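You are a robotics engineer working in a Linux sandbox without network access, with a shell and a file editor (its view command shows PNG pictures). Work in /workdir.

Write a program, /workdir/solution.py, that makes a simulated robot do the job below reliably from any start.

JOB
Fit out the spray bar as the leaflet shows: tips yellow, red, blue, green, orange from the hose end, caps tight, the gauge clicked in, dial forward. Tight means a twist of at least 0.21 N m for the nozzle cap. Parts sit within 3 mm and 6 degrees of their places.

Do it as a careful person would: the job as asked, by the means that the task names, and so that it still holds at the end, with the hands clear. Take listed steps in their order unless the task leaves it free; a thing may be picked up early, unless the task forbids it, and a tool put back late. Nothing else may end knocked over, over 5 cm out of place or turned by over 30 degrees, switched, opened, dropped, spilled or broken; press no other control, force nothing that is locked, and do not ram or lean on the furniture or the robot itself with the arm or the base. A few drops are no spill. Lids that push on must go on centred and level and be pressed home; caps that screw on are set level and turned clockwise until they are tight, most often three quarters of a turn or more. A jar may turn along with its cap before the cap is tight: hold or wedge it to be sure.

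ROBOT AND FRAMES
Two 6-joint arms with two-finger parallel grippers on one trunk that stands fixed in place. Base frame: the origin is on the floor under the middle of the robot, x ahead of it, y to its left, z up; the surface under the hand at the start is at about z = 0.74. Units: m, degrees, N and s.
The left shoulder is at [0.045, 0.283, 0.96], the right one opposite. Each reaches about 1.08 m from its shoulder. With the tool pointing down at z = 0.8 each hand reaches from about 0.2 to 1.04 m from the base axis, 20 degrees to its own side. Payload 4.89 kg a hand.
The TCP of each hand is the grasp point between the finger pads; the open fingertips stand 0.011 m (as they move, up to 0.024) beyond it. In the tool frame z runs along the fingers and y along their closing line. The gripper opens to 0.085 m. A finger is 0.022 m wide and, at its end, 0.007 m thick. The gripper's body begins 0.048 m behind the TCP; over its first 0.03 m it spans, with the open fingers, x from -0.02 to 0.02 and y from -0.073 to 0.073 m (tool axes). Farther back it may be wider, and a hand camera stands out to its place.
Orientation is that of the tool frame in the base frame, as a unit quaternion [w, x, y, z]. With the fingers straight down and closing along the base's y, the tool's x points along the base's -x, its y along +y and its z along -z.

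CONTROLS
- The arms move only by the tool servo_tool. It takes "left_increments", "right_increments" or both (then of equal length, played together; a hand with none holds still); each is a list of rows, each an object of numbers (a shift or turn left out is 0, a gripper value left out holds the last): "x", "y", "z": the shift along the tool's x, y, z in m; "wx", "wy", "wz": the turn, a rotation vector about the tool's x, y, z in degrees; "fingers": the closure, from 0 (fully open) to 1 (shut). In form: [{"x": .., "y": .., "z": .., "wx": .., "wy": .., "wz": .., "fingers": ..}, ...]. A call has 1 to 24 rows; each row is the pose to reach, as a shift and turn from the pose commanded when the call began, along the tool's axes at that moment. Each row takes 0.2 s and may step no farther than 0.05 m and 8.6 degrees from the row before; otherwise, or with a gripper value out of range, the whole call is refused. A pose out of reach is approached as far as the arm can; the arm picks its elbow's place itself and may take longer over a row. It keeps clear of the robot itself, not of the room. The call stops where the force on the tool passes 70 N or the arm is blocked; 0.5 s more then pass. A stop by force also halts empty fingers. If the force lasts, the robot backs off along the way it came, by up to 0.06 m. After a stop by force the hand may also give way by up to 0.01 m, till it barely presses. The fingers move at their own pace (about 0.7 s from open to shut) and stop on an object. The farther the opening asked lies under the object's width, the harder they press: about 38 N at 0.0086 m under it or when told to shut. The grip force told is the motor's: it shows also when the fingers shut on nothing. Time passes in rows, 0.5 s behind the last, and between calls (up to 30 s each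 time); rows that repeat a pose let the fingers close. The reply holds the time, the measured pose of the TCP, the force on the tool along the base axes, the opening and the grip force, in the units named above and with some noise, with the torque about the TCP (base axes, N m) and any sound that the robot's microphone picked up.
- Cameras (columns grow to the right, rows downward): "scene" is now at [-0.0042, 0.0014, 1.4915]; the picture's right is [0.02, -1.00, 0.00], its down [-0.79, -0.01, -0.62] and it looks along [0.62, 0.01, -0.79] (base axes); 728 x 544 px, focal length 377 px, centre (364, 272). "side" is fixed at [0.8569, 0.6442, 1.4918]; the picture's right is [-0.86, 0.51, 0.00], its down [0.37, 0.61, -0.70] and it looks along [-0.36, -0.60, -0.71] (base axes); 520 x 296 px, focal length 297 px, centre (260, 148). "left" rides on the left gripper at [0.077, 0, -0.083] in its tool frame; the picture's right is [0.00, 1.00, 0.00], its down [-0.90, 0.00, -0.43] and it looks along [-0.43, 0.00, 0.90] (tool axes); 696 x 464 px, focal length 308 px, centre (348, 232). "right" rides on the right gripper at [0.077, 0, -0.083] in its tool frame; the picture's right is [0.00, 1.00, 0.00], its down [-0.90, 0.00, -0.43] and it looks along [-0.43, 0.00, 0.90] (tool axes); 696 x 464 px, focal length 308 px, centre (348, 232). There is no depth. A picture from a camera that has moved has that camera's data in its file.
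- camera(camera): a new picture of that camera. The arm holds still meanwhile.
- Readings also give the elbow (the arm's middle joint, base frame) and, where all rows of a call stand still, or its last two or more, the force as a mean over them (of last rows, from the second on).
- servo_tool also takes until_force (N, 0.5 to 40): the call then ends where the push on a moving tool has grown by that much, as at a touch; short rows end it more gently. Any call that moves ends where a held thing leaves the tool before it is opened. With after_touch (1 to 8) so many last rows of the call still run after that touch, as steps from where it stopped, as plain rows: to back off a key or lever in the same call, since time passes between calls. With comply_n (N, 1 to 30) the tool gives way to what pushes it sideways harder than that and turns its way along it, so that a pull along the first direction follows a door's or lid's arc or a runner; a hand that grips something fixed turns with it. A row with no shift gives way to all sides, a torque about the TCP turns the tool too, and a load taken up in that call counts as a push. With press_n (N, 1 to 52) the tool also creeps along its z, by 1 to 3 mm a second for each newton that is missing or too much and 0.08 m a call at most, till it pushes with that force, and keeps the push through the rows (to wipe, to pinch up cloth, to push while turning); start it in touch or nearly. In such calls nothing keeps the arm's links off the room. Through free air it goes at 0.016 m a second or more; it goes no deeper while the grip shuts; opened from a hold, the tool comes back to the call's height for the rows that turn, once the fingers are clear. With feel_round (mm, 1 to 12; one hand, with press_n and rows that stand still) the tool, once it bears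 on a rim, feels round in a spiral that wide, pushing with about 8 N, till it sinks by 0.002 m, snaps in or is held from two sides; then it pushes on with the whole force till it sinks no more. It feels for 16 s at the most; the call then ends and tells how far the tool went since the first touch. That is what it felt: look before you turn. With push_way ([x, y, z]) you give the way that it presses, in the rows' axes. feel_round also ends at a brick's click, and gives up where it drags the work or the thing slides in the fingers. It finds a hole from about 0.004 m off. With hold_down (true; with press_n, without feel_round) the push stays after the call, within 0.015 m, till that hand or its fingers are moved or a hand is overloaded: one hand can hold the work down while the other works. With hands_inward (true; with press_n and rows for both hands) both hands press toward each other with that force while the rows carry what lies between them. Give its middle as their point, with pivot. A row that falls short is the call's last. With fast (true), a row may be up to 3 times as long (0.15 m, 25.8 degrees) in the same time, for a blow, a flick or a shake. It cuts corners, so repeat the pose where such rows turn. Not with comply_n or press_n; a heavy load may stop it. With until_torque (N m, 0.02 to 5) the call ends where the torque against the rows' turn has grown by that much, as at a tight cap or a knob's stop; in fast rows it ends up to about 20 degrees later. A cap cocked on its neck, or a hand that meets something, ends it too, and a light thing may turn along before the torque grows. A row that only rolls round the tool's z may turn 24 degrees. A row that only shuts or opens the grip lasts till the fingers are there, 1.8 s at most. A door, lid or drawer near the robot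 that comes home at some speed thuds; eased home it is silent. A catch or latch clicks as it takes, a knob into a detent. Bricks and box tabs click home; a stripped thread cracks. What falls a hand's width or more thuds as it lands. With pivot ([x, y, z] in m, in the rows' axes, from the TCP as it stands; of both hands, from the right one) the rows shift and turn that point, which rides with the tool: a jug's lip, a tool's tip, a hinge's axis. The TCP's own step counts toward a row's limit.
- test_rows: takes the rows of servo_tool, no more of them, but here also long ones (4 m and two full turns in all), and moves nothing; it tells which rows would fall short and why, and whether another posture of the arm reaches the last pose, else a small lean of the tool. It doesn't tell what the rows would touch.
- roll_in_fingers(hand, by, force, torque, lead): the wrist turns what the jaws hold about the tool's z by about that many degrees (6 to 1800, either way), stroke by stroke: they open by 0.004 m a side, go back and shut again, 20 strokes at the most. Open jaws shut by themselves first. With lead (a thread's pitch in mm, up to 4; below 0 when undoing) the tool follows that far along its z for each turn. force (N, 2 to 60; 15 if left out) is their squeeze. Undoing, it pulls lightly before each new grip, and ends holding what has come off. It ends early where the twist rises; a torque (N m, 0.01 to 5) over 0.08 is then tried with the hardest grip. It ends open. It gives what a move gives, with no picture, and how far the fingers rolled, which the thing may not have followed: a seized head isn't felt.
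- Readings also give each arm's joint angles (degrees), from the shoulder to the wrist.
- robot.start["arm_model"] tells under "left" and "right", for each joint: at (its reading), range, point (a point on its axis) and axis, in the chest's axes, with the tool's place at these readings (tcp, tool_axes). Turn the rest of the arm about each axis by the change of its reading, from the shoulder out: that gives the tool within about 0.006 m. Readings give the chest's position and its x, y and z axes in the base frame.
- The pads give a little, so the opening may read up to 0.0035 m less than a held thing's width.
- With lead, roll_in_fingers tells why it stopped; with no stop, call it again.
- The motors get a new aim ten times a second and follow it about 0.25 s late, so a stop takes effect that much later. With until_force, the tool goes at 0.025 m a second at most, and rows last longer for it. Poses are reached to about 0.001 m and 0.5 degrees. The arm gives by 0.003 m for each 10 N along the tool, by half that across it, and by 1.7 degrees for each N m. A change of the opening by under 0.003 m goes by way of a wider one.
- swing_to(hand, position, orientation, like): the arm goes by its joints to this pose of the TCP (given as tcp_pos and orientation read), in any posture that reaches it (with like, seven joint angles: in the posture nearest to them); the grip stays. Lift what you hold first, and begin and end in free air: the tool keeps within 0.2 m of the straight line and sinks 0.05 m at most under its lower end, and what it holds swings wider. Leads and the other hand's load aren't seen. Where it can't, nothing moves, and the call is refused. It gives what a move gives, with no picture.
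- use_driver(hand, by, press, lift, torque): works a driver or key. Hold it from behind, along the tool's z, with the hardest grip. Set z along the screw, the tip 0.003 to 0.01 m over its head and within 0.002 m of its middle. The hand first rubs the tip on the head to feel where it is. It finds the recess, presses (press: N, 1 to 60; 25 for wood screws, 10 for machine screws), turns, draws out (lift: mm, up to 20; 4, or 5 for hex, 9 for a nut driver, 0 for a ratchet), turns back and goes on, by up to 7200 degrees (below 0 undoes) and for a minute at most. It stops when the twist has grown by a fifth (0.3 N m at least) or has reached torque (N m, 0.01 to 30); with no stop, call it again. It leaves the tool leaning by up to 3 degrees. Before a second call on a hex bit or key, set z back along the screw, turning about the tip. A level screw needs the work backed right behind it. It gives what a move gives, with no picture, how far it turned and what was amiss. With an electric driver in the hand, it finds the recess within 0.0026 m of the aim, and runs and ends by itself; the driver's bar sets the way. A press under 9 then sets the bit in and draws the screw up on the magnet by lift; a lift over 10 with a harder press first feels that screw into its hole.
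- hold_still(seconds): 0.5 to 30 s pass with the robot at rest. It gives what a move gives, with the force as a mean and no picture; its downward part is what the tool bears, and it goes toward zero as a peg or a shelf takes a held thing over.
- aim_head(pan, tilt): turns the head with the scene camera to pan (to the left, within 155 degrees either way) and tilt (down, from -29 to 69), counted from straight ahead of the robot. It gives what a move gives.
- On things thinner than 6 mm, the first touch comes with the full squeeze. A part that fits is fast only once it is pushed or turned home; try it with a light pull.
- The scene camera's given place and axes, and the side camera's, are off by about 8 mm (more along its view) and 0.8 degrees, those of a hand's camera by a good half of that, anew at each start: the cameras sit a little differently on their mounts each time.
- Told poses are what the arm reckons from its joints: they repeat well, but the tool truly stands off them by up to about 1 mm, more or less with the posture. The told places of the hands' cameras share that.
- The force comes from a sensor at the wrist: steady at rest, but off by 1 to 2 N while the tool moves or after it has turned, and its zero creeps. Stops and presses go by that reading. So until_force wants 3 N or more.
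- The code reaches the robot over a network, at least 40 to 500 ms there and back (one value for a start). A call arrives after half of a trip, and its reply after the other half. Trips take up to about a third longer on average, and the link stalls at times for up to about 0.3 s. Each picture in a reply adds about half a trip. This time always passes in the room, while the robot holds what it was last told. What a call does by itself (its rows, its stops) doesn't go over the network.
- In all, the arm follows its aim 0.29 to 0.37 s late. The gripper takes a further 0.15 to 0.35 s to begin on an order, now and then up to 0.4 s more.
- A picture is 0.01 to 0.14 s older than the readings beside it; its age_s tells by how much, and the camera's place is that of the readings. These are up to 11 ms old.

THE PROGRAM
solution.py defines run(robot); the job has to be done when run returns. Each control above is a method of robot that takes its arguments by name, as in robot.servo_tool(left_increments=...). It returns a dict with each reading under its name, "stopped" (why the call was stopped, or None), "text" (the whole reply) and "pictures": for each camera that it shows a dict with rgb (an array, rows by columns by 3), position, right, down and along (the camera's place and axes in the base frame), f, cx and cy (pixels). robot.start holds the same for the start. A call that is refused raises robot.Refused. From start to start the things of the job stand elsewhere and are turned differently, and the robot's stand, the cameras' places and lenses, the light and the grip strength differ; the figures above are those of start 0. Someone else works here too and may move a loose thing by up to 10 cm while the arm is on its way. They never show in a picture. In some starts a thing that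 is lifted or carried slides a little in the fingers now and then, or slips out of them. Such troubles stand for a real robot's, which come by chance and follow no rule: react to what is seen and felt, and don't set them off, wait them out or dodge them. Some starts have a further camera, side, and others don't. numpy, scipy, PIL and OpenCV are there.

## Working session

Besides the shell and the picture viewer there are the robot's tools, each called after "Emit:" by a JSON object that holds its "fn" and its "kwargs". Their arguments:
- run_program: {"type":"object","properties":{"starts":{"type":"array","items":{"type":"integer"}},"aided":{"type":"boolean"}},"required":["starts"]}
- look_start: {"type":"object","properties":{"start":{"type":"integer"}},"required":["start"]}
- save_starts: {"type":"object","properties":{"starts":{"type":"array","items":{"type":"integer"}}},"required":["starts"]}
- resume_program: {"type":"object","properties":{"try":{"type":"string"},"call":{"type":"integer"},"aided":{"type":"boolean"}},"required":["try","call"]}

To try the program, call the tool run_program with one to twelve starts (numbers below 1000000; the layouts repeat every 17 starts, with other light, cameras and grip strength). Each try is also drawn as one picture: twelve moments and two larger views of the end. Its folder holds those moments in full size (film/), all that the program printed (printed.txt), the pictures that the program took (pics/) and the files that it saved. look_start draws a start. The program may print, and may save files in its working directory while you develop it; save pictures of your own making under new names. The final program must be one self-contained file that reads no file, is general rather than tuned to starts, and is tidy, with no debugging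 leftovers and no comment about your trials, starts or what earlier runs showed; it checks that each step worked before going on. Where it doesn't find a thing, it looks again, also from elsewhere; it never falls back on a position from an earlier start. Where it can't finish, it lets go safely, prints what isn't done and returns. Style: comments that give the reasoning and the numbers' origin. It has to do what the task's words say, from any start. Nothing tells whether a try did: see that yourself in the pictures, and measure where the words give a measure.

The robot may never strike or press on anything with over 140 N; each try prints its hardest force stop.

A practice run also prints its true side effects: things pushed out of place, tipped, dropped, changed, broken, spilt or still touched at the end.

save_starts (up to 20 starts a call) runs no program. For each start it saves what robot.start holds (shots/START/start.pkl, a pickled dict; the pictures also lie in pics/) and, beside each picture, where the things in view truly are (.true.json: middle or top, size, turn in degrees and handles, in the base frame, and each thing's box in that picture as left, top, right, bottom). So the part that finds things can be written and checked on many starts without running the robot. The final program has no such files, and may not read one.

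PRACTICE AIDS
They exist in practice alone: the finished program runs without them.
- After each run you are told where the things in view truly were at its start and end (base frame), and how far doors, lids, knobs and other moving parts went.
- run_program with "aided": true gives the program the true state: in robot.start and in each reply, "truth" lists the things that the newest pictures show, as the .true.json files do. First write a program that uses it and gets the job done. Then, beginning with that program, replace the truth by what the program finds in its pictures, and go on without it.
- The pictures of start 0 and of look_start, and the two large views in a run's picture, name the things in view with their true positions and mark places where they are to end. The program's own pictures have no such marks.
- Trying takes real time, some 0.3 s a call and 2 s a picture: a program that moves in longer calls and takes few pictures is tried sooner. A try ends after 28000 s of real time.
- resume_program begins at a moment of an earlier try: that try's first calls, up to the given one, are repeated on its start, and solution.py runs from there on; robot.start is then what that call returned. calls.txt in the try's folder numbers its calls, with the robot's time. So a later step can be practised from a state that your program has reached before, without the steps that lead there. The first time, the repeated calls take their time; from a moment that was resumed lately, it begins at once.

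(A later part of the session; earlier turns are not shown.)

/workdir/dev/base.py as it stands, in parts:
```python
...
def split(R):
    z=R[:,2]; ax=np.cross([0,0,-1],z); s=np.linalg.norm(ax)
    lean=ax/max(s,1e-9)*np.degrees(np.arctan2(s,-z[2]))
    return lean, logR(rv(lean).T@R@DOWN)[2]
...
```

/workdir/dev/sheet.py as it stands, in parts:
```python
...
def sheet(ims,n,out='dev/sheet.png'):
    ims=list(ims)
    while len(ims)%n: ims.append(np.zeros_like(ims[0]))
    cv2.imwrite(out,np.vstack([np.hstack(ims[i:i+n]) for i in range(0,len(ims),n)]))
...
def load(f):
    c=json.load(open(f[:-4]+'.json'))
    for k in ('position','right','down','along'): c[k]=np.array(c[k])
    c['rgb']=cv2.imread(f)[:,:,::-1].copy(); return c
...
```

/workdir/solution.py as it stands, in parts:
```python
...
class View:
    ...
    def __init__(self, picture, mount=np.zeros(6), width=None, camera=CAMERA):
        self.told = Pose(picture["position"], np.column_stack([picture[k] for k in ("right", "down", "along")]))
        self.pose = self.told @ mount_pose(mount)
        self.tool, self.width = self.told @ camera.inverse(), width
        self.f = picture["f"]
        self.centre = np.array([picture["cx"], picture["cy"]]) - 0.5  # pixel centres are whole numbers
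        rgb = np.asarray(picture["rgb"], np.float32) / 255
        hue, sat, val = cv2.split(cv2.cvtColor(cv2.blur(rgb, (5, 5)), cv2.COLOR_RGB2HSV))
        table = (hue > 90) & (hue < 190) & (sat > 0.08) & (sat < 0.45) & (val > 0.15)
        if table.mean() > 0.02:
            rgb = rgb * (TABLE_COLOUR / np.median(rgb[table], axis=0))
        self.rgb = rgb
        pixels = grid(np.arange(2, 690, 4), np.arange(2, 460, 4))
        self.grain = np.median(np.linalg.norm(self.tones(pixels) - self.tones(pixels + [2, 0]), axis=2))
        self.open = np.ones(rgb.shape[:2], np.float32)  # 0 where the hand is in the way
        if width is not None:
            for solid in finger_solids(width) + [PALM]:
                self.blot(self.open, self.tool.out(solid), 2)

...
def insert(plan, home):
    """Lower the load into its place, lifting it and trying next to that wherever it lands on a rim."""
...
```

Emit:
{"fn": "run_program", "kwargs": {"starts": [7000,7001,7002,7003,7004,7005]}}

```text
start 7000: the program ran to its end; ended at 1479 s after 728 calls; force stops 0; side effects: none; picture: runs/045_start7000/film.png
truly, at the start (base frame, m): nozzle strainer middle [0.422, 0.283, 0.754], turned -175.0 degrees; yellow nozzle tip middle [0.437, -0.069, 0.751], turned -177.0 degrees; nozzle strainer middle [0.479, 0.404, 0.754], turned -90.0 degrees; red nozzle tip middle [0.573, 0.12, 0.751], turned -72.0 degrees; nozzle strainer middle [0.581, 0.529, 0.754], turned 98.0 degrees; blue nozzle tip middle [0.681, 0.047, 0.748], turned 103.0 degrees; nozzle strainer middle [0.462, 0.106, 0.754], turned 36.0 degrees; green nozzle tip middle [0.426, 0.318, 0.751], turned 10.0 degrees; nozzle strainer middle [0.753, 0.04, 0.754], turned -54.0 degrees; orange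 nozzle tip middle [0.511, -0.24, 0.751], turned -164.0 degrees; nozzle cap middle [0.545, 0.399, 0.749], turned 152.0 degrees; nozzle cap middle [0.715, 0.145, 0.749], turned -135.0 degrees; nozzle cap middle [0.656, 0.366, 0.749], turned 40.0 degrees; nozzle cap middle [0.619, -0.129, 0.749], turned -129.0 degrees; nozzle cap middle [0.453, -0.197, 0.749], turned -17.0 degrees; pressure gauge middle [0.744, -0.055, 0.776], turned -93.0 degrees
truly, at the end (base frame, m): nozzle strainer middle [0.615, 0.154, 0.81], turned 129.0 degrees; yellow nozzle tip middle [0.614, 0.285, 0.831], turned -142.0 degrees; nozzle strainer middle [0.615, 0.22, 0.81], turned -115.0 degrees; red nozzle tip middle [0.615, 0.221, 0.831], turned -77.0 degrees; nozzle strainer middle [0.615, 0.285, 0.81], turned 76.0 degrees; blue nozzle tip middle [0.615, 0.155, 0.831], turned 23.0 degrees; nozzle strainer middle [0.615, 0.09, 0.81], turned 41.0 degrees; nozzle strainer middle [0.615, 0.025, 0.81], turned -61.0 degrees; orange nozzle tip middle [0.614, 0.025, 0.831], turned -139.0 degrees; nozzle cap middle [0.615, 0.285, 0.822], turned 127.0 degrees; nozzle cap middle [0.615, 0.155, 0.822], turned -131.0 degrees; nozzle cap middle [0.615, 0.22, 0.822], turned 2.0 degrees; nozzle cap middle [0.615, 0.09, 0.822], turned 172.0 degrees; nozzle cap middle [0.615, 0.025, 0.822], turned -18.0 degrees; pressure gauge middle [0.615, -0.05, 0.828], turned -90.0 degrees
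Setback with the gauge in the coupler: the gauge is no longer where it was seen
The spray bar is fitted out.

start 7001: the program ran to its end; ended at 1481 s after 686 calls; force stops 0; side effects: none; picture: runs/045_start7001/film.png
truly, at the start (base frame, m): nozzle strainer middle [0.521, 0.233, 0.754], turned 0.0 degrees; yellow nozzle tip middle [0.502, 0.024, 0.751], turned 88.0 degrees; nozzle strainer middle [0.706, -0.157, 0.754], turned 40.0 degrees; red nozzle tip middle [0.516, -0.187, 0.751], turned -115.0 degrees; nozzle strainer middle [0.709, 0.218, 0.754], turned -116.0 degrees; blue nozzle tip middle [0.559, -0.331, 0.751], turned 110.0 degrees; nozzle strainer middle [0.679, 0.32, 0.754], turned 32.0 degrees; green nozzle tip middle [0.557, -0.294, 0.751], turned -114.0 degrees; nozzle strainer middle [0.798, 0.259, 0.754], turned 41.0 degrees; orange nozzle tip middle [0.741, -0.058, 0.751], turned -44.0 degrees; nozzle cap middle [0.753, 0.084, 0.749], turned 0.0 degrees; nozzle cap middle [0.801, 0.14, 0.749], turned -161.0 degrees; nozzle cap middle [0.57, 0.349, 0.749], turned -58.0 degrees; nozzle cap middle [0.486, -0.333, 0.749], turned 77.0 degrees; nozzle cap middle [0.8, -0.022, 0.749], turned 29.0 degrees; pressure gauge middle [0.655, -0.45, 0.776], turned 90.0 degrees
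truly, at the end (base frame, m): nozzle strainer middle [0.665, 0.005, 0.81], turned -7.0 degrees; yellow nozzle tip middle [0.665, 0.136, 0.831], turned 108.0 degrees; nozzle strainer middle [0.665, -0.125, 0.81], turned 67.0 degrees; red nozzle tip middle [0.665, 0.07, 0.831], turned -89.0 degrees; nozzle strainer middle [0.664, -0.06, 0.81], turned -134.0 degrees; blue nozzle tip middle [0.665, 0.005, 0.831], turned -158.0 degrees; nozzle strainer middle [0.665, 0.136, 0.81], turned 28.0 degrees; green nozzle tip middle [0.664, -0.06, 0.831], turned -96.0 degrees; nozzle strainer middle [0.665, 0.07, 0.81], turned 24.0 degrees; orange nozzle tip middle [0.665, -0.125, 0.831], turned -39.0 degrees; nozzle cap middle [0.665, 0.005, 0.822], turned -86.0 degrees; nozzle cap middle [0.665, 0.07, 0.822], turned -178.0 degrees; nozzle cap middle [0.665, 0.135, 0.822], turned -92.0 degrees; nozzle cap middle [0.665, -0.125, 0.822], turned 93.0 degrees; nozzle cap middle [0.665, -0.06, 0.822], turned 7.0 degrees; pressure gauge middle [0.665, -0.2, 0.828], turned -90.0 degrees
The spray bar is fitted out.

start 7002: the program ran to its end; ended at 1654 s after 780 calls; force stops 0; side effects: none; picture: runs/045_start7002/film.png
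truly, at the start (base frame, m): nozzle strainer middle [0.751, -0.011, 0.754], turned -142.0 degrees; yellow nozzle tip middle [0.578, -0.263, 0.751], turned 165.0 degrees; nozzle strainer middle [0.79, -0.009, 0.754], turned -100.0 degrees; red nozzle tip middle [0.805, -0.243, 0.751], turned 70.0 degrees; nozzle strainer middle [0.475, 0.121, 0.754], turned -111.0 degrees; blue nozzle tip middle [0.719, -0.055, 0.751], turned -86.0 degrees; nozzle strainer middle [0.532, 0.313, 0.754], turned -29.0 degrees; green nozzle tip middle [0.435, -0.061, 0.751], turned 60.0 degrees; nozzle strainer middle [0.506, -0.094, 0.754], turned 24.0 degrees; orange nozzle tip middle [0.466, 0.052, 0.751], turned -85.0 degrees; nozzle cap middle [0.607, 0.296, 0.749], turned 178.0 degrees; nozzle cap middle [0.582, 0.393, 0.749], turned -157.0 degrees; nozzle cap middle [0.776, 0.21, 0.749], turned -2.0 degrees; nozzle cap middle [0.402, -0.098, 0.749], turned -42.0 degrees; nozzle cap middle [0.678, -0.272, 0.749], turned -172.0 degrees; pressure gauge middle [0.682, -0.395, 0.776], turned 48.0 degrees
truly, at the end (base frame, m): nozzle strainer middle [0.665, -0.009, 0.81], turned -145.0 degrees; yellow nozzle tip middle [0.665, 0.185, 0.831], turned -153.0 degrees; nozzle strainer middle [0.665, 0.056, 0.81], turned -95.0 degrees; red nozzle tip middle [0.665, 0.121, 0.831], turned 163.0 degrees; blue nozzle tip middle [0.665, 0.055, 0.831], turned -93.0 degrees; nozzle strainer middle [0.665, 0.185, 0.81], turned -39.0 degrees; green nozzle tip middle [0.665, -0.009, 0.831], turned 47.0 degrees; nozzle strainer middle [0.665, -0.074, 0.81], turned 23.0 degrees; orange nozzle tip middle [0.665, -0.075, 0.831], turned -106.0 degrees; nozzle cap middle [0.665, 0.12, 0.822],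 turned 126.0 degrees; nozzle cap middle [0.665, 0.185, 0.822], turned 141.0 degrees; nozzle cap middle [0.665, 0.055, 0.822], turned -46.0 degrees; nozzle cap middle [0.665, -0.01, 0.822], turned -47.0 degrees; nozzle cap middle [0.665, -0.075, 0.822], turned 177.0 degrees; pressure gauge middle [0.665, -0.15, 0.828], turned -90.0 degrees
Setback with the red tip on neck 2: the red tip has slipped out of the fingers
While getting clear: the right arm was stopped: stopped in row 1 (right hand): the held thing left the tool; the commanded pose is now the measured one
The spray bar is fitted out.

start 7003: the program ran to its end; ended at 1842 s after 832 calls; force stops 0; side effects: none; picture: runs/045_start7003/film.png
truly, at the start (base frame, m): nozzle strainer middle [0.77, 0.035, 0.754], turned -169.0 degrees; yellow nozzle tip middle [0.583, -0.255, 0.751], turned 10.0 degrees; nozzle strainer middle [0.686, 0.035, 0.759], turned -155.0 degrees; red nozzle tip middle [0.672, 0.295, 0.751], turned -82.0 degrees; nozzle strainer middle [0.846, 0.324, 0.754], turned -156.0 degrees; blue nozzle tip middle [0.726, -0.423, 0.751], turned 49.0 degrees; nozzle strainer middle [0.68, 0.378, 0.754], turned 24.0 degrees; green nozzle tip middle [0.637, -0.343, 0.751], turned 179.0 degrees; nozzle strainer middle [0.631, 0.024, 0.754], turned 165.0 degrees; orange nozzle tip middle [0.82, -0.074, 0.751], turned 40.0 degrees; nozzle cap middle [0.526, 0.105, 0.749], turned -151.0 degrees; nozzle cap middle [0.518, 0.198, 0.749], turned 127.0 degrees; nozzle cap middle [0.779, 0.275, 0.749], turned 47.0 degrees; nozzle cap middle [0.811, -0.181, 0.749], turned 129.0 degrees; nozzle cap middle [0.807, -0.415, 0.749], turned -73.0 degrees; pressure gauge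 middle [0.764, -0.265, 0.776], turned 17.0 degrees
truly, at the end (base frame, m): nozzle strainer middle [0.715, 0.055, 0.81], turned -177.0 degrees; yellow nozzle tip middle [0.714, 0.185, 0.831], turned 38.0 degrees; nozzle strainer middle [0.715, -0.01, 0.81], turned -177.0 degrees; red nozzle tip middle [0.714, 0.12, 0.831], turned -90.0 degrees; blue nozzle tip middle [0.715, 0.055, 0.831], turned 94.0 degrees; green nozzle tip middle [0.715, -0.01, 0.831], turned -156.0 degrees; nozzle strainer middle [0.715, -0.075, 0.81], turned 153.0 degrees; orange nozzle tip middle [0.715, -0.075, 0.831], turned 45.0 degrees; nozzle cap middle [0.715, 0.055, 0.822], turned -154.0 degrees; nozzle cap middle [0.715, 0.12, 0.822], turned 103.0 degrees; nozzle cap middle [0.715, 0.185, 0.822], turned 22.0 degrees; nozzle cap middle [0.715, -0.01, 0.822], turned 126.0 degrees; nozzle cap middle [0.715, -0.075, 0.822], turned -53.0 degrees; pressure gauge middle [0.715, -0.15, 0.828], turned -90.0 degrees
Setback with the strainer in neck 1: the fingers did not close on the strainer as planned
Setback with the strainer in neck 1: the strainer is no longer where it was seen
Setback with the gauge in the coupler: the gauge has slid in the fingers
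Setback with the gauge in the coupler: the gauge is no longer where it was seen
Setback with the gauge in the coupler: no gauge was at hand, so the table was looked over again
The spray bar is fitted out.

start 7004: the program ran to its end; ended at 1686 s after 804 calls; force stops 0; side effects: none; picture: runs/045_start7004/film.png
truly, at the start (base frame, m): nozzle strainer middle [0.583, 0.309, 0.754], turned 94.0 degrees; yellow nozzle tip middle [0.573, -0.071, 0.748], turned -87.0 degrees; nozzle strainer middle [0.569, 0.246, 0.754], turned 96.0 degrees; red nozzle tip middle [0.443, -0.077, 0.751], turned -127.0 degrees; nozzle strainer middle [0.512, 0.391, 0.754], turned 52.0 degrees; blue nozzle tip middle [0.78, -0.034, 0.748], turned 124.0 degrees; nozzle strainer middle [0.423, 0.08, 0.754], turned -33.0 degrees; green nozzle tip middle [0.547, -0.317, 0.751], turned -73.0 degrees; nozzle strainer middle [0.724, -0.206, 0.754], turned 116.0 degrees; orange nozzle tip middle [0.676, -0.416, 0.751], turned 54.0 degrees; nozzle cap middle [0.506, 0.006, 0.749], turned -78.0 degrees; nozzle cap middle [0.712, 0.368, 0.749], turned 126.0 degrees; nozzle cap middle [0.747, 0.062, 0.749], turned 129.0 degrees; nozzle cap middle [0.457, -0.28, 0.749], turned 80.0 degrees; nozzle cap middle [0.744, -0.056, 0.749], turned -165.0 degrees; pressure gauge middle [0.615, -0.303, 0.776], turned 101.0 degrees
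truly, at the end (base frame, m): nozzle strainer middle [0.615, 0.12, 0.81], turned 83.0 degrees; yellow nozzle tip middle [0.615, 0.185, 0.831], turned 134.0 degrees; nozzle strainer middle [0.615, 0.055, 0.81], turned 82.0 degrees; red nozzle tip middle [0.614, 0.12, 0.831], turned -103.0 degrees; nozzle strainer middle [0.615, 0.185, 0.81], turned 32.0 degrees; blue nozzle tip middle [0.615, 0.055, 0.831], turned 70.0 degrees; nozzle strainer middle [0.615, -0.009, 0.81], turned -43.0 degrees; green nozzle tip middle [0.615, -0.009, 0.831], turned -44.0 degrees; nozzle strainer middle [0.615, -0.075, 0.81], turned 126.0 degrees; orange nozzle tip middle [0.614, -0.075, 0.831], turned 85.0 degrees; nozzle cap middle [0.615, 0.055, 0.822], turned -52.0 degrees; nozzle cap middle [0.615, 0.185, 0.822], turned 95.0 degrees; nozzle cap middle [0.615, 0.12, 0.822], turned 115.0 degrees; nozzle cap middle [0.615, -0.075, 0.822], turned 80.0 degrees; nozzle cap middle [0.615, -0.01, 0.822], turned -167.0 degrees; pressure gauge middle [0.615, -0.15, 0.828], turned -90.0 degrees
Setback with the strainer in neck 3: the fingers did not close on the strainer as planned
Setback with the strainer in neck 3: the strainer is no longer where it was seen
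The spray bar is fitted out.

start 7005: the program ran to its end; ended at 1993 s after 801 calls; force stops 0; side effects: none; picture: runs/045_start7005/film.png
truly, at the start (base frame, m): nozzle strainer middle [0.425, -0.071, 0.754], turned 100.0 degrees; yellow nozzle tip middle [0.669, -0.12, 0.751], turned -18.0 degrees; nozzle strainer middle [0.638, 0.249, 0.754], turned -171.0 degrees; red nozzle tip middle [0.54, -0.259, 0.751], turned -131.0 degrees; nozzle strainer middle [0.533, 0.389, 0.754], turned 68.0 degrees; blue nozzle tip middle [0.733, -0.33, 0.751], turned -131.0 degrees; nozzle strainer middle [0.72, 0.312, 0.754], turned 84.0 degrees; green nozzle tip middle [0.477, -0.202, 0.751], turned -109.0 degrees; nozzle strainer middle [0.484, 0.342, 0.754], turned 151.0 degrees; orange nozzle tip middle [0.572, 0.108, 0.751], turned 10.0 degrees; nozzle cap middle [0.625, 0.356, 0.749], turned 3.0 degrees; nozzle cap middle [0.699, 0.194, 0.749], turned 123.0 degrees; nozzle cap middle [0.408, 0.2, 0.749], turned 72.0 degrees; nozzle cap middle [0.686, 0.013, 0.749], turned -115.0 degrees; nozzle cap middle [0.687, -0.245, 0.749], turned 139.0 degrees; pressure gauge middle [0.615, -0.354, 0.776], turned 113.0 degrees
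truly, at the end (base frame, m): nozzle strainer middle [0.615, -0.075, 0.81], turned 96.0 degrees; yellow nozzle tip middle [0.615, 0.185, 0.831], turned -18.0 degrees; nozzle strainer middle [0.615, -0.01, 0.81], turned 139.0 degrees; red nozzle tip middle [0.615, 0.12, 0.831], turned -101.0 degrees; nozzle strainer middle [0.614, 0.185, 0.81], turned 37.0 degrees; blue nozzle tip middle [0.615, 0.055, 0.831], turned -98.0 degrees; nozzle strainer middle [0.616, 0.055, 0.81], turned 51.0 degrees; green nozzle tip middle [0.615, -0.01, 0.831], turned -92.0 degrees; nozzle strainer middle [0.615, 0.12, 0.81], turned 116.0 degrees; orange nozzle tip middle [0.615, -0.074, 0.831], turned -12.0 degrees; nozzle cap middle [0.615, 0.185, 0.822], turned -25.0 degrees; nozzle cap middle [0.615, 0.055, 0.822], turned 58.0 degrees; nozzle cap middle [0.615, 0.12, 0.822], turned 46.0 degrees; nozzle cap middle [0.615, -0.01, 0.822], turned -149.0 degrees; nozzle cap middle [0.615, -0.075, 0.822], turned 133.0 degrees; pressure gauge middle [0.615, -0.15, 0.828], turned -90.0 degrees
Setback with the blue tip on neck 3: the blue tip would not go in
Setback with the gauge in the coupler: the gauge has slipped out of the fingers
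The spray bar is fitted out.
```

```bash
cd /workdir && md5sum solution.py
cat > dev/seeat.py <<'E'
# dev/seeat.py RUNDIR x y z [first last]: crops of the hand pictures that show a point
import glob, json, sys, numpy as np, cv2
def crops(d,P,lo=0,hi=9999,half=110):
    out=[]
    for f in sorted(glob.glob(d+'/pics/*t.json'),key=lambda f:int(f.split('/')[-1].split('_')[0])):
        n=int(f.split('/')[-1].split('_')[0]); c=json.load(open(f))
        q=(np.array(P)-c['position'])@np.column_stack([c[k] for k in ('right','down','along')])
        if not(lo<=n<=hi) or q[2]<0.05 or q[2]>0.3: continue
        u,v=c['cx']+c['f']*q[0]/q[2],c['cy']+c['f']*q[1]/q[2]
        if 40<u<650 and 30<v<340:
            im=cv2.resize(cv2.getRectSubPix(cv2.imread(f[:-5]+'.png'),(half,half),(u,v)),(220,220),interpolation=cv2.INTER_CUBIC); cv2.putText(im,f.split('/')[-1][:-5],(3,14),0,.5,(255,255,255),1); out.append((n,im,q[2]))
    return out
E
python3 - <<'E'
import sys; sys.path.insert(0,'/workdir/dev')
from seeat import *
a=crops('runs/045_start7000',[0.615,0.09,0.835])[-2:]
b=crops('runs/045_start7005',[0.615,0.055,0.835],330,520)
print([(n,round(z,2)) for n,_,z in b])
i=[k for k,(n,_,z) in enumerate(b) if z<0.135]
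runs=[k for k in i if k+1 in i and k+2 in i and k+3 in i]
k=runs[0]; pick=[b[k-1],b[k],b[k+4],b[k+8]]
cv2.imwrite('dev/sheet.png',np.hstack([x[1] for x in a+pick]))
E
```

```text
cf18173a3afab5026ae5af03028c80ae  solution.py
[(344, np.float64(0.16)), (346, np.float64(0.16)), (348, np.float64(0.13)), (357, np.float64(0.16)), (359, np.float64(0.16)), (382, np.float64(0.17)), (384, np.float64(0.17)), (386, np.float64(0.15)), (391, np.float64(0.15)), (396, np.float64(0.15)), (403, np.float64(0.15)), (408, np.float64(0.15)), (414, np.float64(0.15)), (419, np.float64(0.15)), (425, np.float64(0.15)), (432, np.float64(0.15)), (465, np.float64(0.17)), (467, np.float64(0.17)), (469, np.float64(0.15)), (479, np.float64(0.17)), (481, np.float64(0.17)), (502, np.float64(0.19)), (504, np.float64(0.19)), (506, np.float64(0.17)), (515, np.float64(0.19)), (517, np.float64(0.19))]Traceback (most recent call last):
  File "<stdin>", line 8, in <module>
IndexError: list index out of range
```

View /workdir/dev/sheet.png

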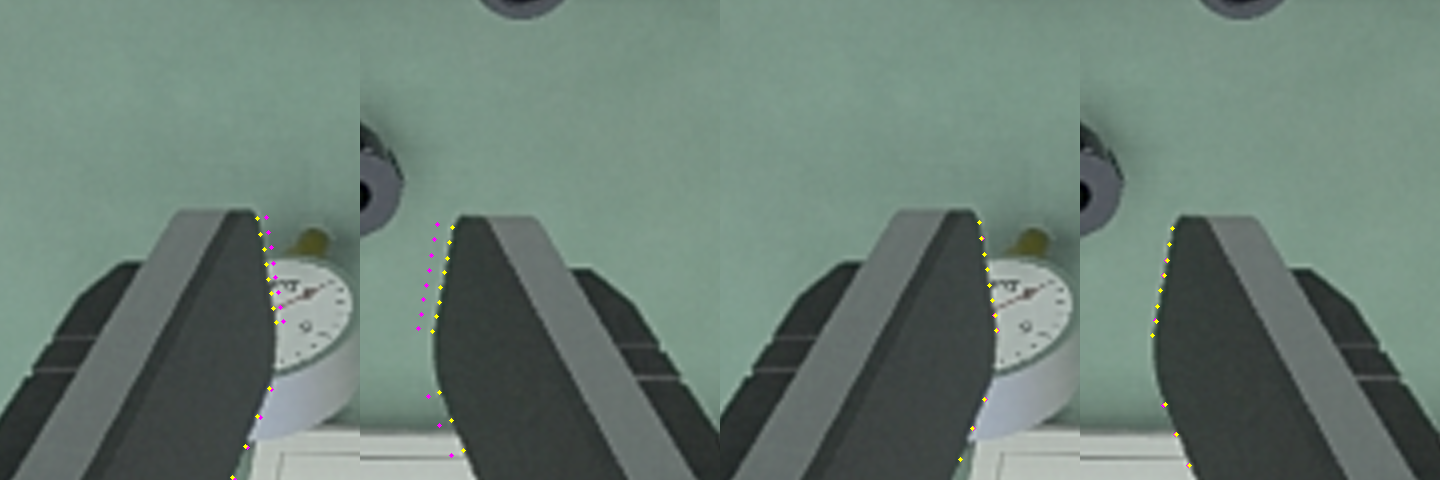

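```bash
cd /workdir && python3 - <<'E'
import sys; sys.path.insert(0,'/workdir/dev')
from seeat import *
a=[x[1] for x in crops('runs/045_start7000',[0.615,0.09,0.835])[-2:]]
for n in (386,408,432,469):
    f=glob.glob(f'runs/045_start7005/pics/{n}_*.png')[0]
    im=cv2.resize(cv2.imread(f)[255:365,293:403],(220,220),interpolation=cv2.INTER_CUBIC); cv2.putText(im,f.split('/')[-1][:-4],(3,14),0,.5,(255,255,255),1); a.append(im)
cv2.imwrite('dev/sheet.png',np.hstack(a))
E
```

```text
(no output)
```

View /workdir/dev/sheet.png

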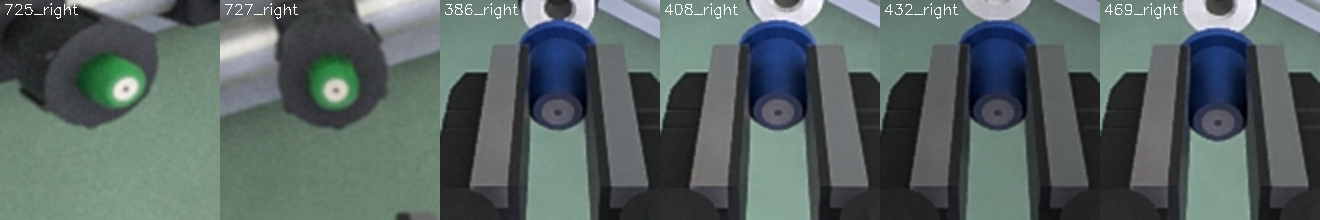

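Emit:
{"fn": "run_program", "kwargs": {"starts": [7006,7007,7008,7009,7010,7011]}}

```text
start 7006: the program ran to its end; ended at 1567 s after 700 calls; force stops 0; side effects: none; picture: runs/046_start7006/film.png
truly, at the start (base frame, m): nozzle strainer middle [0.546, 0.032, 0.754], turned 126.0 degrees; yellow nozzle tip middle [0.751, -0.135, 0.751], turned 36.0 degrees; nozzle strainer middle [0.671, 0.1, 0.754], turned -127.0 degrees; red nozzle tip middle [0.561, -0.125, 0.751], turned 84.0 degrees; nozzle strainer middle [0.682, 0.395, 0.754], turned -67.0 degrees; blue nozzle tip middle [0.835, -0.101, 0.751], turned 162.0 degrees; nozzle strainer middle [0.801, 0.266, 0.754], turned -31.0 degrees; green nozzle tip middle [0.854, -0.16, 0.751], turned 106.0 degrees; nozzle strainer middle [0.814, -0.027, 0.754], turned 114.0 degrees; orange nozzle tip middle [0.608, -0.244, 0.751], turned 147.0 degrees; nozzle cap middle [0.765, 0.374, 0.749], turned -123.0 degrees; nozzle cap middle [0.819, 0.209, 0.749], turned 33.0 degrees; nozzle cap middle [0.723, 0.441, 0.749], turned -98.0 degrees; nozzle cap middle [0.772, 0.144, 0.749], turned 97.0 degrees; nozzle cap middle [0.829, 0.104, 0.749], turned -77.0 degrees; pressure gauge middle [0.763, 0.037, 0.754], turned -177.0 degrees
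truly, at the end (base frame, m): red nozzle tip middle [0.715, 0.22, 0.831], turned 114.0 degrees; blue nozzle tip middle [0.715, 0.155, 0.831], turned 179.0 degrees; green nozzle tip middle [0.715, 0.09, 0.831], turned 122.0 degrees; orange nozzle tip middle [0.715, 0.025, 0.831], turned 162.0 degrees; nozzle cap middle [0.715, 0.22, 0.822], turned -150.0 degrees; nozzle cap middle [0.715, 0.155, 0.822], turned 40.0 degrees; nozzle cap middle [0.715, 0.285, 0.822], turned -126.0 degrees; nozzle cap middle [0.715, 0.09, 0.822], turned 75.0 degrees; nozzle cap middle [0.715, 0.025, 0.822], turned -93.0 degrees; pressure gauge middle [0.715, -0.05, 0.828], turned -89.0 degrees
The spray bar is fitted out.

start 7007: the program ran to its end; ended at 1615 s after 693 calls; force stops 0; side effects: none; picture: runs/046_start7007/film.png
truly, at the start (base frame, m): nozzle strainer middle [0.672, 0.189, 0.754], turned 81.0 degrees; yellow nozzle tip middle [0.673, -0.076, 0.751], turned -31.0 degrees; nozzle strainer middle [0.833, 0.112, 0.754], turned 5.0 degrees; red nozzle tip middle [0.558, 0.077, 0.751], turned 121.0 degrees; nozzle strainer middle [0.758, 0.485, 0.754], turned -134.0 degrees; blue nozzle tip middle [0.555, -0.015, 0.751], turned 18.0 degrees; nozzle strainer middle [0.785, -0.139, 0.754], turned -84.0 degrees; green nozzle tip middle [0.684, 0.05, 0.756], turned 125.0 degrees; nozzle strainer middle [0.79, 0.002, 0.747], turned 79.0 degrees; orange nozzle tip middle [0.566, -0.175, 0.751], turned 124.0 degrees; nozzle cap middle [0.513, 0.124, 0.749], turned -92.0 degrees; nozzle cap middle [0.458, 0.204, 0.749], turned -100.0 degrees; nozzle cap middle [0.734, 0.366, 0.749], turned 97.0 degrees; nozzle cap middle [0.513, -0.226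, 0.749], turned 2.0 degrees; nozzle cap middle [0.911, -0.212, 0.749], turned 106.0 degrees; pressure gauge middle [0.794, -0.316, 0.776], turned -19.0 degrees
truly, at the end (base frame, m): yellow nozzle tip middle [0.714, 0.235, 0.831], turned -25.0 degrees; red nozzle tip middle [0.714, 0.17, 0.831], turned 133.0 degrees; blue nozzle tip middle [0.715, 0.106, 0.831], turned 30.0 degrees; nozzle strainer middle [0.715, -0.025, 0.81], turned -90.0 degrees; green nozzle tip middle [0.715, 0.041, 0.831], turned 115.0 degrees; nozzle strainer middle [0.714, 0.04, 0.81], turned 68.0 degrees; orange nozzle tip middle [0.715, -0.025, 0.831], turned 126.0 degrees; nozzle cap middle [0.715, 0.105, 0.822], turned -114.0 degrees; nozzle cap middle [0.715, 0.17, 0.822], turned -119.0 degrees; nozzle cap middle [0.715, 0.235, 0.822], turned 72.0 degrees; nozzle cap middle [0.715, -0.025, 0.822], turned 1.0 degrees; nozzle cap middle [0.715, 0.04, 0.822], turned 118.0 degrees; pressure gauge middle [0.715, -0.1, 0.828], turned -90.0 degrees
The spray bar is fitted out.

start 7008: the program ran to its end; ended at 1661 s after 785 calls; force stops 0; side effects: none; picture: runs/046_start7008/film.png
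truly, at the start (base frame, m): nozzle strainer middle [0.648, 0.084, 0.747], turned -98.0 degrees; yellow nozzle tip middle [0.665, -0.029, 0.751], turned -45.0 degrees; nozzle strainer middle [0.798, 0.11, 0.754], turned 110.0 degrees; red nozzle tip middle [0.809, 0.28, 0.751], turned 155.0 degrees; nozzle strainer middle [0.776, 0.102, 0.747], turned 72.0 degrees; blue nozzle tip middle [0.8, -0.193, 0.751], turned -144.0 degrees; nozzle strainer middle [0.612, 0.349, 0.754], turned 24.0 degrees; green nozzle tip middle [0.764, 0.001, 0.751], turned -104.0 degrees; nozzle strainer middle [0.764, 0.277, 0.754], turned 94.0 degrees; orange nozzle tip middle [0.781, -0.06, 0.751], turned -35.0 degrees; nozzle cap middle [0.796, 0.496, 0.749], turned 1.0 degrees; nozzle cap middle [0.942, 0.277, 0.749], turned 177.0 degrees; nozzle cap middle [0.827, 0.156, 0.749], turned -176.0 degrees; nozzle cap middle [0.833, 0.035, 0.749], turned -54.0 degrees; nozzle cap middle [0.529, -0.096, 0.749], turned -177.0 degrees; pressure gauge middle [0.848, -0.05, 0.776], turned 89.0 degrees
truly, at the end (base frame, m): nozzle strainer middle [0.715, -0.025, 0.81], turned 65.0 degrees; yellow nozzle tip middle [0.714, 0.235, 0.831], turned -50.0 degrees; nozzle strainer middle [0.716, 0.105, 0.81], turned 109.0 degrees; red nozzle tip middle [0.715, 0.17, 0.831], turned 146.0 degrees; nozzle strainer middle [0.715, 0.04, 0.81], turned 0.0 degrees; blue nozzle tip middle [0.715, 0.105, 0.831], turned -119.0 degrees; nozzle strainer middle [0.714, 0.235, 0.81], turned 6.0 degrees; green nozzle tip middle [0.714, 0.04, 0.831], turned -120.0 degrees; nozzle strainer middle [0.715, 0.17, 0.81], turned 74.0 degrees; orange nozzle tip middle [0.715, -0.025, 0.831], turned -37.0 degrees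; nozzle cap middle [0.715, 0.235, 0.822], turned -34.0 degrees; nozzle cap middle [0.715, 0.17, 0.822], turned -139.0 degrees; nozzle cap middle [0.715, 0.105, 0.822], turned -172.0 degrees; nozzle cap middle [0.715, 0.04, 0.822], turned -84.0 degrees; nozzle cap middle [0.715, -0.025, 0.822], turned 169.0 degrees; pressure gauge middle [0.715, -0.1, 0.828], turned -90.0 degrees
Setback with the cap on neck 4: the cap has slid in the fingers
The spray bar is fitted out.

start 7009: the program ran to its end; ended at 1591 s after 683 calls; force stops 0; side effects: none; picture: runs/046_start7009/film.png
truly, at the start (base frame, m): nozzle strainer middle [0.511, 0.252, 0.754], turned -143.0 degrees; yellow nozzle tip middle [0.476, -0.002, 0.751], turned -178.0 degrees; nozzle strainer middle [0.486, 0.213, 0.754], turned 131.0 degrees; red nozzle tip middle [0.804, 0.182, 0.751], turned 87.0 degrees; nozzle strainer middle [0.732, -0.062, 0.754], turned -39.0 degrees; blue nozzle tip middle [0.712, -0.111, 0.75], turned 102.0 degrees; nozzle strainer middle [0.707, 0.167, 0.754], turned 153.0 degrees; green nozzle tip middle [0.4, -0.089, 0.751], turned 148.0 degrees; nozzle strainer middle [0.631, 0.398, 0.754], turned 34.0 degrees; orange nozzle tip middle [0.492, -0.055, 0.751], turned -99.0 degrees; nozzle cap middle [0.682, 0.294, 0.749], turned -133.0 degrees; nozzle cap middle [0.924, 0.257, 0.749], turned -10.0 degrees; nozzle cap middle [0.466, 0.102, 0.749], turned 4.0 degrees; nozzle cap middle [0.383, -0.059, 0.749], turned -115.0 degrees; nozzle cap middle [0.684, -0.24, 0.749], turned 143.0 degrees; pressure gauge middle [0.594, -0.272, 0.776], turned -151.0 degrees
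truly, at the end (base frame, m): nozzle strainer middle [0.665, 0.12, 0.81], turned -172.0 degrees; yellow nozzle tip middle [0.665, 0.185, 0.831], turned -158.0 degrees; nozzle strainer middle [0.665, 0.055, 0.81], turned 120.0 degrees; red nozzle tip middle [0.665, 0.12, 0.831], turned 77.0 degrees; nozzle strainer middle [0.665, -0.075, 0.81], turned -46.0 degrees; blue nozzle tip middle [0.664, 0.055, 0.831], turned 131.0 degrees; nozzle strainer middle [0.664, -0.01, 0.81], turned 138.0 degrees; green nozzle tip middle [0.665, -0.01, 0.831], turned -132.0 degrees; nozzle strainer middle [0.665, 0.185, 0.81], turned 13.0 degrees; orange nozzle tip middle [0.664, -0.075, 0.831], turned -108.0 degrees; nozzle cap middle [0.665, 0.185, 0.822], turned 154.0 degrees; nozzle cap middle [0.665, 0.12, 0.822], turned -38.0 degrees; nozzle cap middle [0.665, 0.055, 0.822], turned -9.0 degrees; nozzle cap middle [0.665, -0.01, 0.822], turned -146.0 degrees; nozzle cap middle [0.665, -0.075, 0.822], turned 142.0 degrees; pressure gauge middle [0.665, -0.15, 0.828], turned -90.0 degrees
The spray bar is fitted out.

start 7010: the program ran to its end; ended at 1571 s after 738 calls; force stops 0; side effects: none; picture: runs/046_start7010/film.png
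truly, at the start (base frame, m): nozzle strainer middle [0.474, 0.287, 0.754], turned -86.0 degrees; yellow nozzle tip middle [0.633, -0.102, 0.768], turned 131.0 degrees; nozzle strainer middle [0.699, 0.11, 0.754], turned -111.0 degrees; red nozzle tip middle [0.663, 0.162, 0.751], turned 178.0 degrees; nozzle strainer middle [0.539, 0.386, 0.754], turned -101.0 degrees; blue nozzle tip middle [0.67, 0.224, 0.748], turned -45.0 degrees; nozzle strainer middle [0.44, 0.103, 0.754], turned -90.0 degrees; green nozzle tip middle [0.419, 0.018, 0.751], turned 23.0 degrees; nozzle strainer middle [0.561, 0.133, 0.754], turned -108.0 degrees; orange nozzle tip middle [0.505, -0.147, 0.751], turned 24.0 degrees; nozzle cap middle [0.555, 0.56, 0.749], turned -147.0 degrees; nozzle cap middle [0.715, 0.531, 0.749], turned -129.0 degrees; nozzle cap middle [0.806, 0.406, 0.749], turned -134.0 degrees; nozzle cap middle [0.733, -0.147, 0.749], turned 17.0 degrees; nozzle cap middle [0.634, -0.114, 0.749], turned -102.0 degrees; pressure gauge middle [0.717, 0.016, 0.776], turned 146.0 degrees
truly, at the end (base frame, m): nozzle strainer middle [0.615, 0.22, 0.81], turned -87.0 degrees; yellow nozzle tip middle [0.615, 0.285, 0.831], turned -168.0 degrees; nozzle strainer middle [0.615, 0.09, 0.81], turned -120.0 degrees; red nozzle tip middle [0.614, 0.22, 0.831], turned 169.0 degrees; nozzle strainer middle [0.615, 0.284, 0.81], turned -76.0 degrees; blue nozzle tip middle [0.615, 0.155, 0.831], turned 180.0 degrees; nozzle strainer middle [0.615, 0.025, 0.81], turned -81.0 degrees; green nozzle tip middle [0.615, 0.09, 0.831], turned 27.0 degrees; nozzle strainer middle [0.615, 0.155, 0.81], turned -107.0 degrees; orange nozzle tip middle [0.615, 0.026, 0.831], turned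 -45.0 degrees; nozzle cap middle [0.615, 0.285, 0.822], turned 163.0 degrees; nozzle cap middle [0.615, 0.22, 0.822], turned -178.0 degrees; nozzle cap middle [0.615, 0.155, 0.822], turned -176.0 degrees; nozzle cap middle [0.615, 0.025, 0.822], turned 14.0 degrees; nozzle cap middle [0.615, 0.09, 0.822], turned -23.0 degrees; pressure gauge middle [0.615, -0.05, 0.828], turned -90.0 degrees
The spray bar is fitted out.

start 7011: the program ran to its end; ended at 1656 s after 742 calls; force stops 0; side effects: none; picture: runs/046_start7011/film.png
truly, at the start (base frame, m): nozzle strainer middle [0.492, -0.142, 0.754], turned -80.0 degrees; yellow nozzle tip middle [0.737, -0.139, 0.751], turned -65.0 degrees; nozzle strainer middle [0.754, 0.13, 0.754], turned 101.0 degrees; red nozzle tip middle [0.748, 0.001, 0.751], turned -64.0 degrees; nozzle strainer middle [0.666, 0.314, 0.754], turned -99.0 degrees; blue nozzle tip middle [0.737, 0.062, 0.751], turned -44.0 degrees; nozzle strainer middle [0.583, 0.235, 0.754], turned 174.0 degrees; green nozzle tip middle [0.47, -0.26, 0.751], turned 88.0 degrees; nozzle strainer middle [0.641, 0.031, 0.759], turned -97.0 degrees; orange nozzle tip middle [0.525, -0.347, 0.751], turned 75.0 degrees; nozzle cap middle [0.454, 0.309, 0.749], turned -89.0 degrees; nozzle cap middle [0.869, 0.248, 0.749], turned 35.0 degrees; nozzle cap middle [0.783, 0.262, 0.749], turned -171.0 degrees; nozzle cap middle [0.499, -0.273, 0.749], turned -94.0 degrees; nozzle cap middle [0.857, -0.344, 0.749], turned -153.0 degrees; pressure gauge middle [0.704, -0.272, 0.776], turned -133.0 degrees
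truly, at the end (base frame, m): nozzle strainer middle [0.664, -0.125, 0.81], turned -79.0 degrees; yellow nozzle tip middle [0.665, 0.135, 0.831], turned -10.0 degrees; nozzle strainer middle [0.665, 0.006, 0.81], turned 98.0 degrees; red nozzle tip middle [0.665, 0.07, 0.831], turned -66.0 degrees; nozzle strainer middle [0.665, 0.135, 0.81], turned -111.0 degrees; blue nozzle tip middle [0.665, 0.005, 0.831], turned -42.0 degrees; nozzle strainer middle [0.665, 0.07, 0.81], turned 167.0 degrees; green nozzle tip middle [0.665, -0.06, 0.831], turned 105.0 degrees; nozzle strainer middle [0.665, -0.06, 0.81], turned -124.0 degrees; orange nozzle tip middle [0.664, -0.125, 0.831], turned 100.0 degrees; nozzle cap middle [0.665, 0.135, 0.822], turned -113.0 degrees; nozzle cap middle [0.665, 0.005, 0.822], turned 8.0 degrees; nozzle cap middle [0.665, 0.07, 0.822], turned 151.0 degrees; nozzle cap middle [0.665, -0.06, 0.822], turned -68.0 degrees; nozzle cap middle [0.665, -0.125, 0.822], turned 143.0 degrees; pressure gauge middle [0.665, -0.2, 0.828], turned -90.0 degrees
Setback with the yellow tip on neck 1: the yellow tip is no longer where it was seen
Setback with the yellow tip on neck 1: the yellow tip is no longer where it was seen
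The spray bar is fitted out.
```

```bash
cd /workdir && md5sum solution.py && wc solution.py && ls runs | tail -15 && cat dev/seeat.py
```

```text
cf18173a3afab5026ae5af03028c80ae  solution.py
 1853 12504 96824 solution.py
043_start6014
044_start6
044_start6014
045_start7000
045_start7001
045_start7002
045_start7003
045_start7004
045_start7005
046_start7006
046_start7007
046_start7008
046_start7009
046_start7010
046_start7011
# dev/seeat.py RUNDIR x y z [first last]: crops of the hand pictures that show a point
import glob, json, sys, numpy as np, cv2
def crops(d,P,lo=0,hi=9999,half=110):
    out=[]
    for f in sorted(glob.glob(d+'/pics/*t.json'),key=lambda f:int(f.split('/')[-1].split('_')[0])):
        n=int(f.split('/')[-1].split('_')[0]); c=json.load(open(f))
        q=(np.array(P)-c['position'])@np.column_stack([c[k] for k in ('right','down','along')])
        if not(lo<=n<=hi) or q[2]<0.05 or q[2]>0.3: continue
        u,v=c['cx']+c['f']*q[0]/q[2],c['cy']+c['f']*q[1]/q[2]
        if 40<u<650 and 30<v<340:
            im=cv2.resize(cv2.getRectSubPix(cv2.imread(f[:-5]+'.png'),(half,half),(u,v)),(220,220),interpolation=cv2.INTER_CUBIC); cv2.putText(im,f.split('/')[-1][:-5],(3,14),0,.5,(255,255,255),1); out.append((n,im,q[2]))
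    return out
```

```bash
cd /workdir && md5sum solution.py && python3 -c "
import sys; sys.path.insert(0,'/workdir/dev')
from seeat import *
c=crops('runs/046_start7006',[0.715,0.285,0.835])
print(len(c),[x[0] for x in c])
idx=np.linspace(0,len(c)-1,min(len(c),15)).astype(int)
ims=[c[i][1] for i in idx]
while len(ims)%5: ims.append(np.zeros_like(ims[0]))
cv2.imwrite('dev/sheet.png',np.vstack([np.hstack(ims[i:i+5]) for i in range(0,len(ims),5)]))
"
```

```text
cf18173a3afab5026ae5af03028c80ae  solution.py
68 [6, 11, 13, 18, 25, 28, 35, 37, 48, 55, 86, 88, 101, 104, 106, 115, 117, 123, 125, 141, 143, 145, 155, 157, 182, 184, 195, 219, 231, 297, 299, 301, 311, 313, 337, 339, 341, 350, 352, 375, 389, 475, 488, 490, 492, 500, 502, 511, 513, 516, 518, 534, 536, 538, 545, 547, 556, 558, 563, 565, 583, 585, 596, 607, 616, 631, 642, 654]
```

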